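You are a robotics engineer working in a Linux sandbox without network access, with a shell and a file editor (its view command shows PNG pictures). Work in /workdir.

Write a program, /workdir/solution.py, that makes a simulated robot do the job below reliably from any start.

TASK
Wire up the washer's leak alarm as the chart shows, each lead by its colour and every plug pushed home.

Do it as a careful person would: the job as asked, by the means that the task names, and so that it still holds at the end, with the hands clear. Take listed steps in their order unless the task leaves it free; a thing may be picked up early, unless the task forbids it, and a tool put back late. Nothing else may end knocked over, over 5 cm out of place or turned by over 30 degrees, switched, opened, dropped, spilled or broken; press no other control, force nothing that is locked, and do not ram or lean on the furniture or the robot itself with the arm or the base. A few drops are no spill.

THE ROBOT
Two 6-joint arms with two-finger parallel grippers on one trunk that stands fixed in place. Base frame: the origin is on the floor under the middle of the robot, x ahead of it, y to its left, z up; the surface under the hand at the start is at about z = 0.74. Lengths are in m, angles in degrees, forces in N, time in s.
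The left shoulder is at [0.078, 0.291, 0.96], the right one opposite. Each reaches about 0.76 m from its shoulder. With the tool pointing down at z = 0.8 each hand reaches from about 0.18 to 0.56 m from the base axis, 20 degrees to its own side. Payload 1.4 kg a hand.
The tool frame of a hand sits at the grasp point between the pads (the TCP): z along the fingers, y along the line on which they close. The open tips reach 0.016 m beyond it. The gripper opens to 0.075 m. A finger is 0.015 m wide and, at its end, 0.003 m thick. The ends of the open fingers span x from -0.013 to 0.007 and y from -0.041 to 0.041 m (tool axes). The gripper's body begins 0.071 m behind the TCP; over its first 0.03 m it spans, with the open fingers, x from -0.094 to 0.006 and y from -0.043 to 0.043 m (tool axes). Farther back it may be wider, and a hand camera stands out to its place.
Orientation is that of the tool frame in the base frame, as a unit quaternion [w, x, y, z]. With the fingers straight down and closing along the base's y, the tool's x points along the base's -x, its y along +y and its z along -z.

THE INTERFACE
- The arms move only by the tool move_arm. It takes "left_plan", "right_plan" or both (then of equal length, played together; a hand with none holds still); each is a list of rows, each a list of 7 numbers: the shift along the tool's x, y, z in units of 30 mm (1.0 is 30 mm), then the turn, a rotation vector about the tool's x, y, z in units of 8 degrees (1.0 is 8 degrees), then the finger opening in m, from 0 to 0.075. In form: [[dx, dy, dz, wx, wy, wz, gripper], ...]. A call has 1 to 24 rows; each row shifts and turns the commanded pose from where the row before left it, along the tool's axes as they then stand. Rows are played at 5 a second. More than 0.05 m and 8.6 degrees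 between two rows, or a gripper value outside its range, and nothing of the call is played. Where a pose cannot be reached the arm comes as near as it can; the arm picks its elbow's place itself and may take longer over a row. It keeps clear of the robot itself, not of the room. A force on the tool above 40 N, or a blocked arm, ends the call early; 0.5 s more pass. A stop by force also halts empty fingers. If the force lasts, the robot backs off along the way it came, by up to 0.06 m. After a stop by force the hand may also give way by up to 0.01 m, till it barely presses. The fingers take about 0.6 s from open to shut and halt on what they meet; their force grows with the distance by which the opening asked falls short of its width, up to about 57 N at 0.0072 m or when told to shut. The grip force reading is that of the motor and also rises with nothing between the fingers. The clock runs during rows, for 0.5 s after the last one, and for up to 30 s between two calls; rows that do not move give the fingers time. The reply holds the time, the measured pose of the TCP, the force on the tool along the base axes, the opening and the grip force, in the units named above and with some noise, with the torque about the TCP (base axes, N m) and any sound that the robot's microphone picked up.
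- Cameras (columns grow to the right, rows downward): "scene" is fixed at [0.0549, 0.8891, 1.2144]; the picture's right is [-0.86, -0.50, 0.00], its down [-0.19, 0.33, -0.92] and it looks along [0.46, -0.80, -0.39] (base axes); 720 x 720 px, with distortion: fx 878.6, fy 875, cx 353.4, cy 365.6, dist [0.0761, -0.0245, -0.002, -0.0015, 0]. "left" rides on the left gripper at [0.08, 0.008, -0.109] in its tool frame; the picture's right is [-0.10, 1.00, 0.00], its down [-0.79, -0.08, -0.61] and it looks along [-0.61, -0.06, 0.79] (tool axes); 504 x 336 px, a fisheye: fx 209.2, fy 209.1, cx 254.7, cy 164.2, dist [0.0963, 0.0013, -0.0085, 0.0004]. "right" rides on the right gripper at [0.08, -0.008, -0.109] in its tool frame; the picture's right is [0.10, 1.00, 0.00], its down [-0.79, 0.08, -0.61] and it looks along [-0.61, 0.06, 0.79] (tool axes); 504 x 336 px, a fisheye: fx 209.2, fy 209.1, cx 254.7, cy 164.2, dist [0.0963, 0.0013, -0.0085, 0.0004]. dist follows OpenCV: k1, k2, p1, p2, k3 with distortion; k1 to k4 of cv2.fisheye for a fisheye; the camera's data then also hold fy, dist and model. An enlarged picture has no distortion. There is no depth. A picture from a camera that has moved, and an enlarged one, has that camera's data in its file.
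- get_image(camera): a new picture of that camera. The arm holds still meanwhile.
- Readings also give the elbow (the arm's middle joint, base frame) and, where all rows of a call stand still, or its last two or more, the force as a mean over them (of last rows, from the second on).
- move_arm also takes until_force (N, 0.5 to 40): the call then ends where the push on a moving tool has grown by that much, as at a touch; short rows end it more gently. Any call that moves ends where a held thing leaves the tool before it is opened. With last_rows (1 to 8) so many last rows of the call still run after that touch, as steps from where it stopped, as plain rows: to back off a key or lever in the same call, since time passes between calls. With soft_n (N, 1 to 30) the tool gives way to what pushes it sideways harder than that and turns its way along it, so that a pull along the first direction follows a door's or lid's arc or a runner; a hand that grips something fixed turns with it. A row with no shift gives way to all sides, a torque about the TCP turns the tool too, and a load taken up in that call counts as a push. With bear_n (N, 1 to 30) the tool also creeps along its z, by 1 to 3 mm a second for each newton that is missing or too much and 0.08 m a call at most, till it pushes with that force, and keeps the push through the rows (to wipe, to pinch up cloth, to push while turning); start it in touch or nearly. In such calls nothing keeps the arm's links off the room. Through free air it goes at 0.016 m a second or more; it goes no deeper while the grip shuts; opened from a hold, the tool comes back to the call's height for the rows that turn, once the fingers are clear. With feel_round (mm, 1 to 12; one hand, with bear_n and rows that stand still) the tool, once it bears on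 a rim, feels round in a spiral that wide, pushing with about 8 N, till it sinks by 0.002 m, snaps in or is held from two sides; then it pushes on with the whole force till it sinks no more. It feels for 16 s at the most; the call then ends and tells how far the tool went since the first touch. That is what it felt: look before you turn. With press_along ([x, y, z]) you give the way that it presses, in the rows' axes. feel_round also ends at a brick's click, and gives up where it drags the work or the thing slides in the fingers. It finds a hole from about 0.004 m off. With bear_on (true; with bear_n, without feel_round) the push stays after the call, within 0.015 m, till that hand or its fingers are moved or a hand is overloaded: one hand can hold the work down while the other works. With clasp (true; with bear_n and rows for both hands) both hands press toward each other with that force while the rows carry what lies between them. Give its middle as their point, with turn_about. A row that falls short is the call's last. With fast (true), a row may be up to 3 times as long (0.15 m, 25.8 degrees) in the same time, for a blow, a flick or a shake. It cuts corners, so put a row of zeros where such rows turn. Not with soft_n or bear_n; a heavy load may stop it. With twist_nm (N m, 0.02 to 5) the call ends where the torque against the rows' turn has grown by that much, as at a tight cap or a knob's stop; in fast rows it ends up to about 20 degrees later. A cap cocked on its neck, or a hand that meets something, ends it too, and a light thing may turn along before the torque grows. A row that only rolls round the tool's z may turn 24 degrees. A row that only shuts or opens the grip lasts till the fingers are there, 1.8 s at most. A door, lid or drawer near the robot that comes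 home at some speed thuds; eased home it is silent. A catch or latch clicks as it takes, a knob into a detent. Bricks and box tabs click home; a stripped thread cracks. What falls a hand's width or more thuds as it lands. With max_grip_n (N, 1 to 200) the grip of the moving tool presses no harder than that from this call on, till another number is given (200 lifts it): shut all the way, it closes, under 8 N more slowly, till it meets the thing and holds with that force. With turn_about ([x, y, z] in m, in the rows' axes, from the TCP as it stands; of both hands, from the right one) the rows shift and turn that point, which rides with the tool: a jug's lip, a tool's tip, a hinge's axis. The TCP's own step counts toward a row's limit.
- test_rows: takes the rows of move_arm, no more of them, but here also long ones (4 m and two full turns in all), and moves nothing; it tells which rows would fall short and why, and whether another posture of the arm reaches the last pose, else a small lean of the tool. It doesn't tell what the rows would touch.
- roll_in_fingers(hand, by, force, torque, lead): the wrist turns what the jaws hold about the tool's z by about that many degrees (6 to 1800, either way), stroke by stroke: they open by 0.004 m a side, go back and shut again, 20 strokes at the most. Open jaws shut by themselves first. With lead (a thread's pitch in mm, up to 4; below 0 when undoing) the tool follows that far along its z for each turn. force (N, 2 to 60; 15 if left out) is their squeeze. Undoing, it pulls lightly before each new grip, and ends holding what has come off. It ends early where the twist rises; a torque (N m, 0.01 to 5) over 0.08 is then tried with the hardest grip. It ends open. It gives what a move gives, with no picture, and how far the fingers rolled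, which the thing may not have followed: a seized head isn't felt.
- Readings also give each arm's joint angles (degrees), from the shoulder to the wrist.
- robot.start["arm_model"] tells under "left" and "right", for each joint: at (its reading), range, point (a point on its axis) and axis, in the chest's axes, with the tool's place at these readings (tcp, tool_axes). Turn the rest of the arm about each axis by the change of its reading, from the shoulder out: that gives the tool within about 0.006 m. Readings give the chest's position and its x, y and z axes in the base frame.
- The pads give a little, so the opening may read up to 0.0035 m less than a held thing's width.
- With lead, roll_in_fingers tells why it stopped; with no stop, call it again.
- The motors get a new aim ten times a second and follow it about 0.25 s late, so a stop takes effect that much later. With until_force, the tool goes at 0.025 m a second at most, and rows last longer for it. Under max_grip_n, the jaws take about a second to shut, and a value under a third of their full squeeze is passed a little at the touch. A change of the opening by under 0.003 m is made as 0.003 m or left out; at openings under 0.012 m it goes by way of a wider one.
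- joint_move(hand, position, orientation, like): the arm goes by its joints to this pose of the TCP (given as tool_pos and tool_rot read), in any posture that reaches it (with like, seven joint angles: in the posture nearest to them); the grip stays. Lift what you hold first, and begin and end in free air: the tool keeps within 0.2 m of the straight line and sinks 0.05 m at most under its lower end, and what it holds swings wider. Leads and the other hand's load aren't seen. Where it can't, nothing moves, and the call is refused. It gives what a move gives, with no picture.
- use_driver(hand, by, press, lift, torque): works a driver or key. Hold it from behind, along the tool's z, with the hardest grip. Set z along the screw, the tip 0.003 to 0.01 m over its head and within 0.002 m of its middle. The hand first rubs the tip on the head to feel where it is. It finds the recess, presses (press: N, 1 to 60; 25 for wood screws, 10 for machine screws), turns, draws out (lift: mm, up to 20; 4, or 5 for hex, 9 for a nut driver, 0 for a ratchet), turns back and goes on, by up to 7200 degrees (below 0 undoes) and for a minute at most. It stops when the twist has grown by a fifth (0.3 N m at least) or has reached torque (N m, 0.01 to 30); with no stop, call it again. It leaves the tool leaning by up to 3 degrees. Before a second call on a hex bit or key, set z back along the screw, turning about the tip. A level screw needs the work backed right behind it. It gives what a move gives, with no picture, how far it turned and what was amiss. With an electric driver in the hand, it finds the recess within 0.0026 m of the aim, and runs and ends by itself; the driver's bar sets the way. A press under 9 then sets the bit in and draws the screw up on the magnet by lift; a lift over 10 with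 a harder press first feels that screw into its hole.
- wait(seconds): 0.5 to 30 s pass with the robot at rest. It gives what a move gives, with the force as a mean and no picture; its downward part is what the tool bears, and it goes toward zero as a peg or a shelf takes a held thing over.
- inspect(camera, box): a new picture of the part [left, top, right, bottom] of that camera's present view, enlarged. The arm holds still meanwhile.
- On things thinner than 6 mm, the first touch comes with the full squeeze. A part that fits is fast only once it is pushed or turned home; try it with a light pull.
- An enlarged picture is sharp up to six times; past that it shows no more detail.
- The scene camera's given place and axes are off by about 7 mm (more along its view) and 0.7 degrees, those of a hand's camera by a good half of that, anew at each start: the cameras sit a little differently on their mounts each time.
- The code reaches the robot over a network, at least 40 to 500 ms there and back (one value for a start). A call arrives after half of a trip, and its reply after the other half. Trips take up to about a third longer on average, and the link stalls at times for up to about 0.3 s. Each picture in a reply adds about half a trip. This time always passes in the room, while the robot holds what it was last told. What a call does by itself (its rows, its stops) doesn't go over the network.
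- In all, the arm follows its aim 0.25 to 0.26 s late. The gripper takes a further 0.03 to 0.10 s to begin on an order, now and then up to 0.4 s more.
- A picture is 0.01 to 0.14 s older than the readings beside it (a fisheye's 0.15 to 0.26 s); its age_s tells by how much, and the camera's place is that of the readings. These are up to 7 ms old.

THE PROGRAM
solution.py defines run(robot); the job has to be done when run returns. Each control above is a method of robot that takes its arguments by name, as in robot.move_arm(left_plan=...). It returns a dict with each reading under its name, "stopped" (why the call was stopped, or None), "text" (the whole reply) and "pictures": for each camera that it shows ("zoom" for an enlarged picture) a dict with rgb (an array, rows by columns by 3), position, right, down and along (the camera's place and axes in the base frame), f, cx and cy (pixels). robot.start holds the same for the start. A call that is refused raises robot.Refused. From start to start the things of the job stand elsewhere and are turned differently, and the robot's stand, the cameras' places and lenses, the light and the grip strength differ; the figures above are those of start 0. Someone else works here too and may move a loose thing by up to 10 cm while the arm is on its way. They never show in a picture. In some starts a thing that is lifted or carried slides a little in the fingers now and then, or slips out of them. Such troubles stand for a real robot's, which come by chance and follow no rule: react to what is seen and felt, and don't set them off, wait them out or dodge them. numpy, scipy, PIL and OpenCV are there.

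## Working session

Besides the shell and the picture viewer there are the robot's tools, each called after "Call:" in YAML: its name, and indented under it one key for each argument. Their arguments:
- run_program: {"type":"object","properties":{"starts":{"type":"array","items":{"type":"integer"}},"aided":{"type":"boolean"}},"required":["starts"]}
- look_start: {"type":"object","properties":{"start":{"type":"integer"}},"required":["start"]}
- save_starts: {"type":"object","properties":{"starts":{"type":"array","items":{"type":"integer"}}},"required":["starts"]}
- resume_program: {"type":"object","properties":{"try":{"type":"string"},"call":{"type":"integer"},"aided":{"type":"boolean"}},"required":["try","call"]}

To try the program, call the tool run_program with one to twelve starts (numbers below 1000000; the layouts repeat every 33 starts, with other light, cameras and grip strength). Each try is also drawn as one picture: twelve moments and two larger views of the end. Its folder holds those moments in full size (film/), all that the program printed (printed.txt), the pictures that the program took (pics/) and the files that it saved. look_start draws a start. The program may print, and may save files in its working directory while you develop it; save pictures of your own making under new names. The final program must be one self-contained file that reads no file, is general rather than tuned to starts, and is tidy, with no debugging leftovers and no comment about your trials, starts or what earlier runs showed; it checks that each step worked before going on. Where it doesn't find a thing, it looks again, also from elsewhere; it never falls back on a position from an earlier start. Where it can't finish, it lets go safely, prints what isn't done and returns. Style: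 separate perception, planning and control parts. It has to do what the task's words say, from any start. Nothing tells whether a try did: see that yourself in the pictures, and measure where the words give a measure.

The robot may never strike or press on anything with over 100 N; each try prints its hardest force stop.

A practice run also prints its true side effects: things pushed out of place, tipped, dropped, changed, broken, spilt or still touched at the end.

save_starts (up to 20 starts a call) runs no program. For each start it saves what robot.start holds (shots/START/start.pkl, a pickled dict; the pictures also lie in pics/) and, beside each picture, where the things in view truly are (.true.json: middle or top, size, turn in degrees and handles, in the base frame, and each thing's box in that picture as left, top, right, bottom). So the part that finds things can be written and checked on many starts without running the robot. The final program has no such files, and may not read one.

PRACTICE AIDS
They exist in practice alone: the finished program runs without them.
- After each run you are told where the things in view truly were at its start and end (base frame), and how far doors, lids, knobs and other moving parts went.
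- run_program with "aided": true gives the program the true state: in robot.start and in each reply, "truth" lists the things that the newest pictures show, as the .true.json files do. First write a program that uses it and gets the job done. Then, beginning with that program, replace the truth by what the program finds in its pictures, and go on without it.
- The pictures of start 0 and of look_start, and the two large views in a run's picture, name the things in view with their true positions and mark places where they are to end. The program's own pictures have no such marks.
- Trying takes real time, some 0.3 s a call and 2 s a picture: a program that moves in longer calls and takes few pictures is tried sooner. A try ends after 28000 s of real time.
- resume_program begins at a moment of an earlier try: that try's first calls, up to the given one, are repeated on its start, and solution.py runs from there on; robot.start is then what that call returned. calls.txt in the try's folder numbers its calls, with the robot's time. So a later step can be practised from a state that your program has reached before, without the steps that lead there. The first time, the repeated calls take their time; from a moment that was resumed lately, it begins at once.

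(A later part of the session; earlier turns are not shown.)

View /workdir/view/a.png

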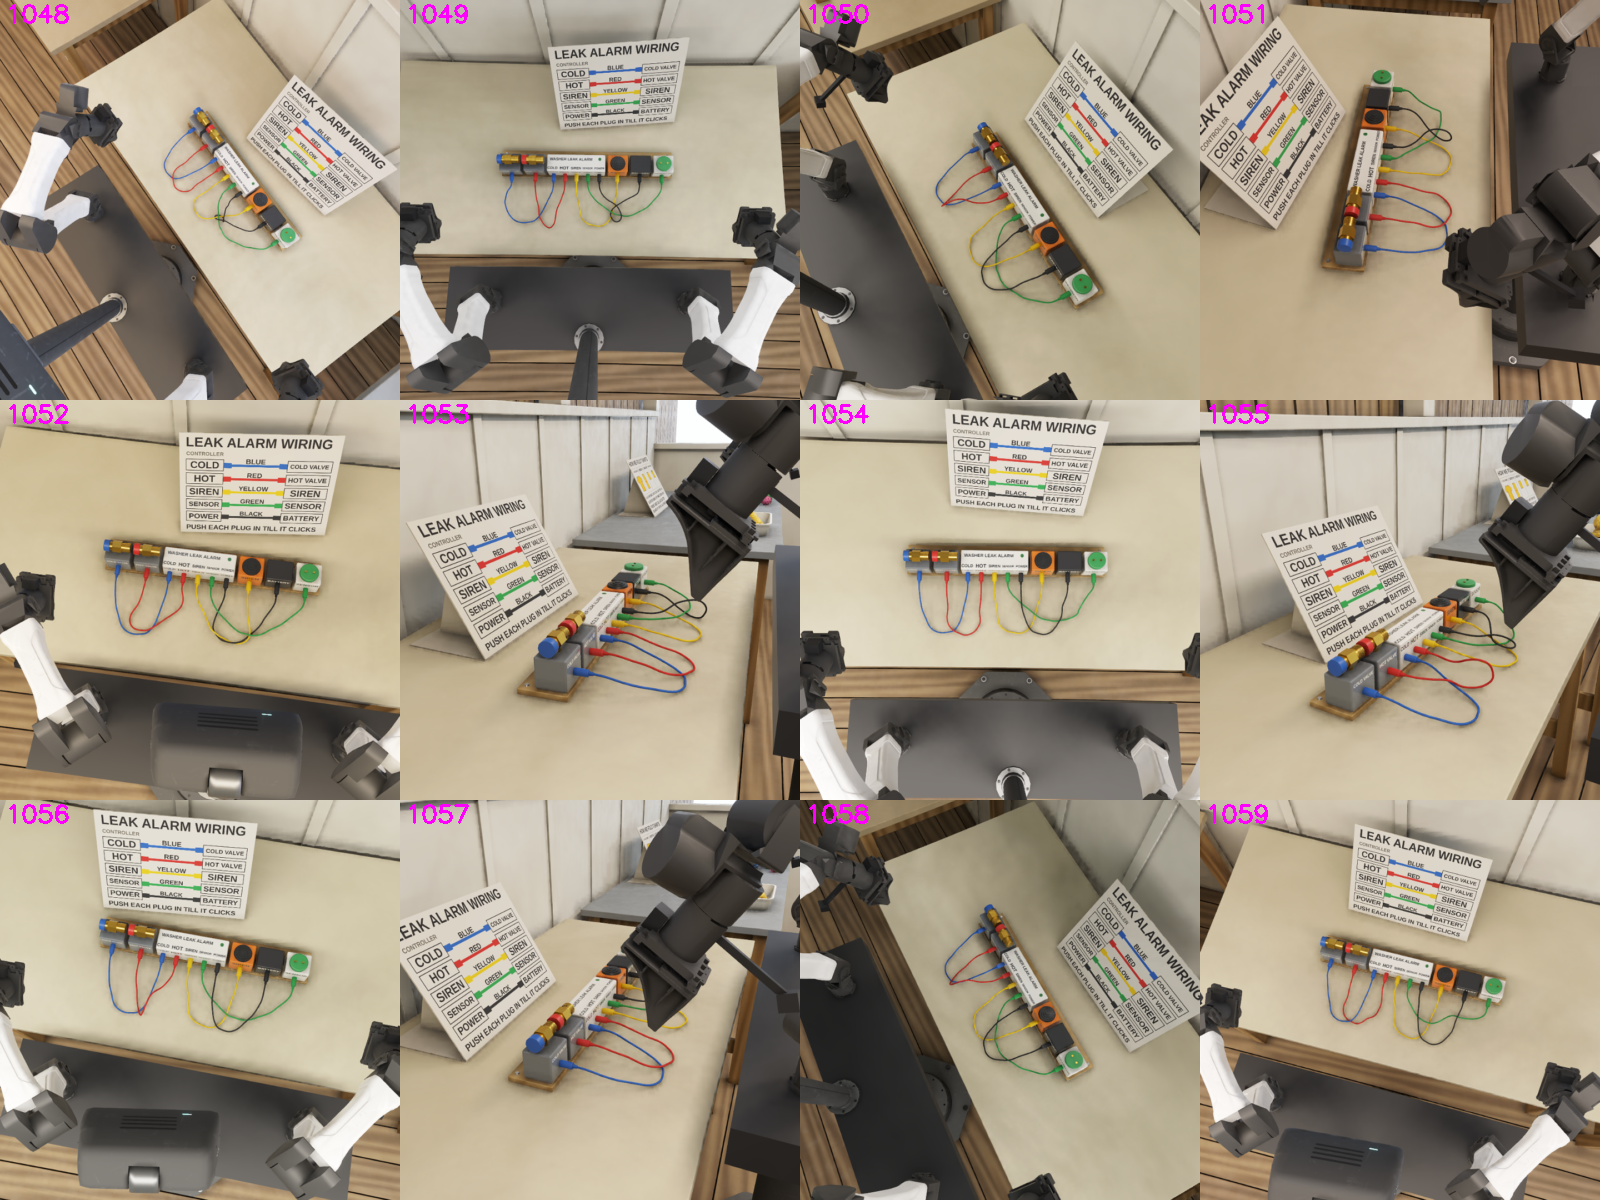

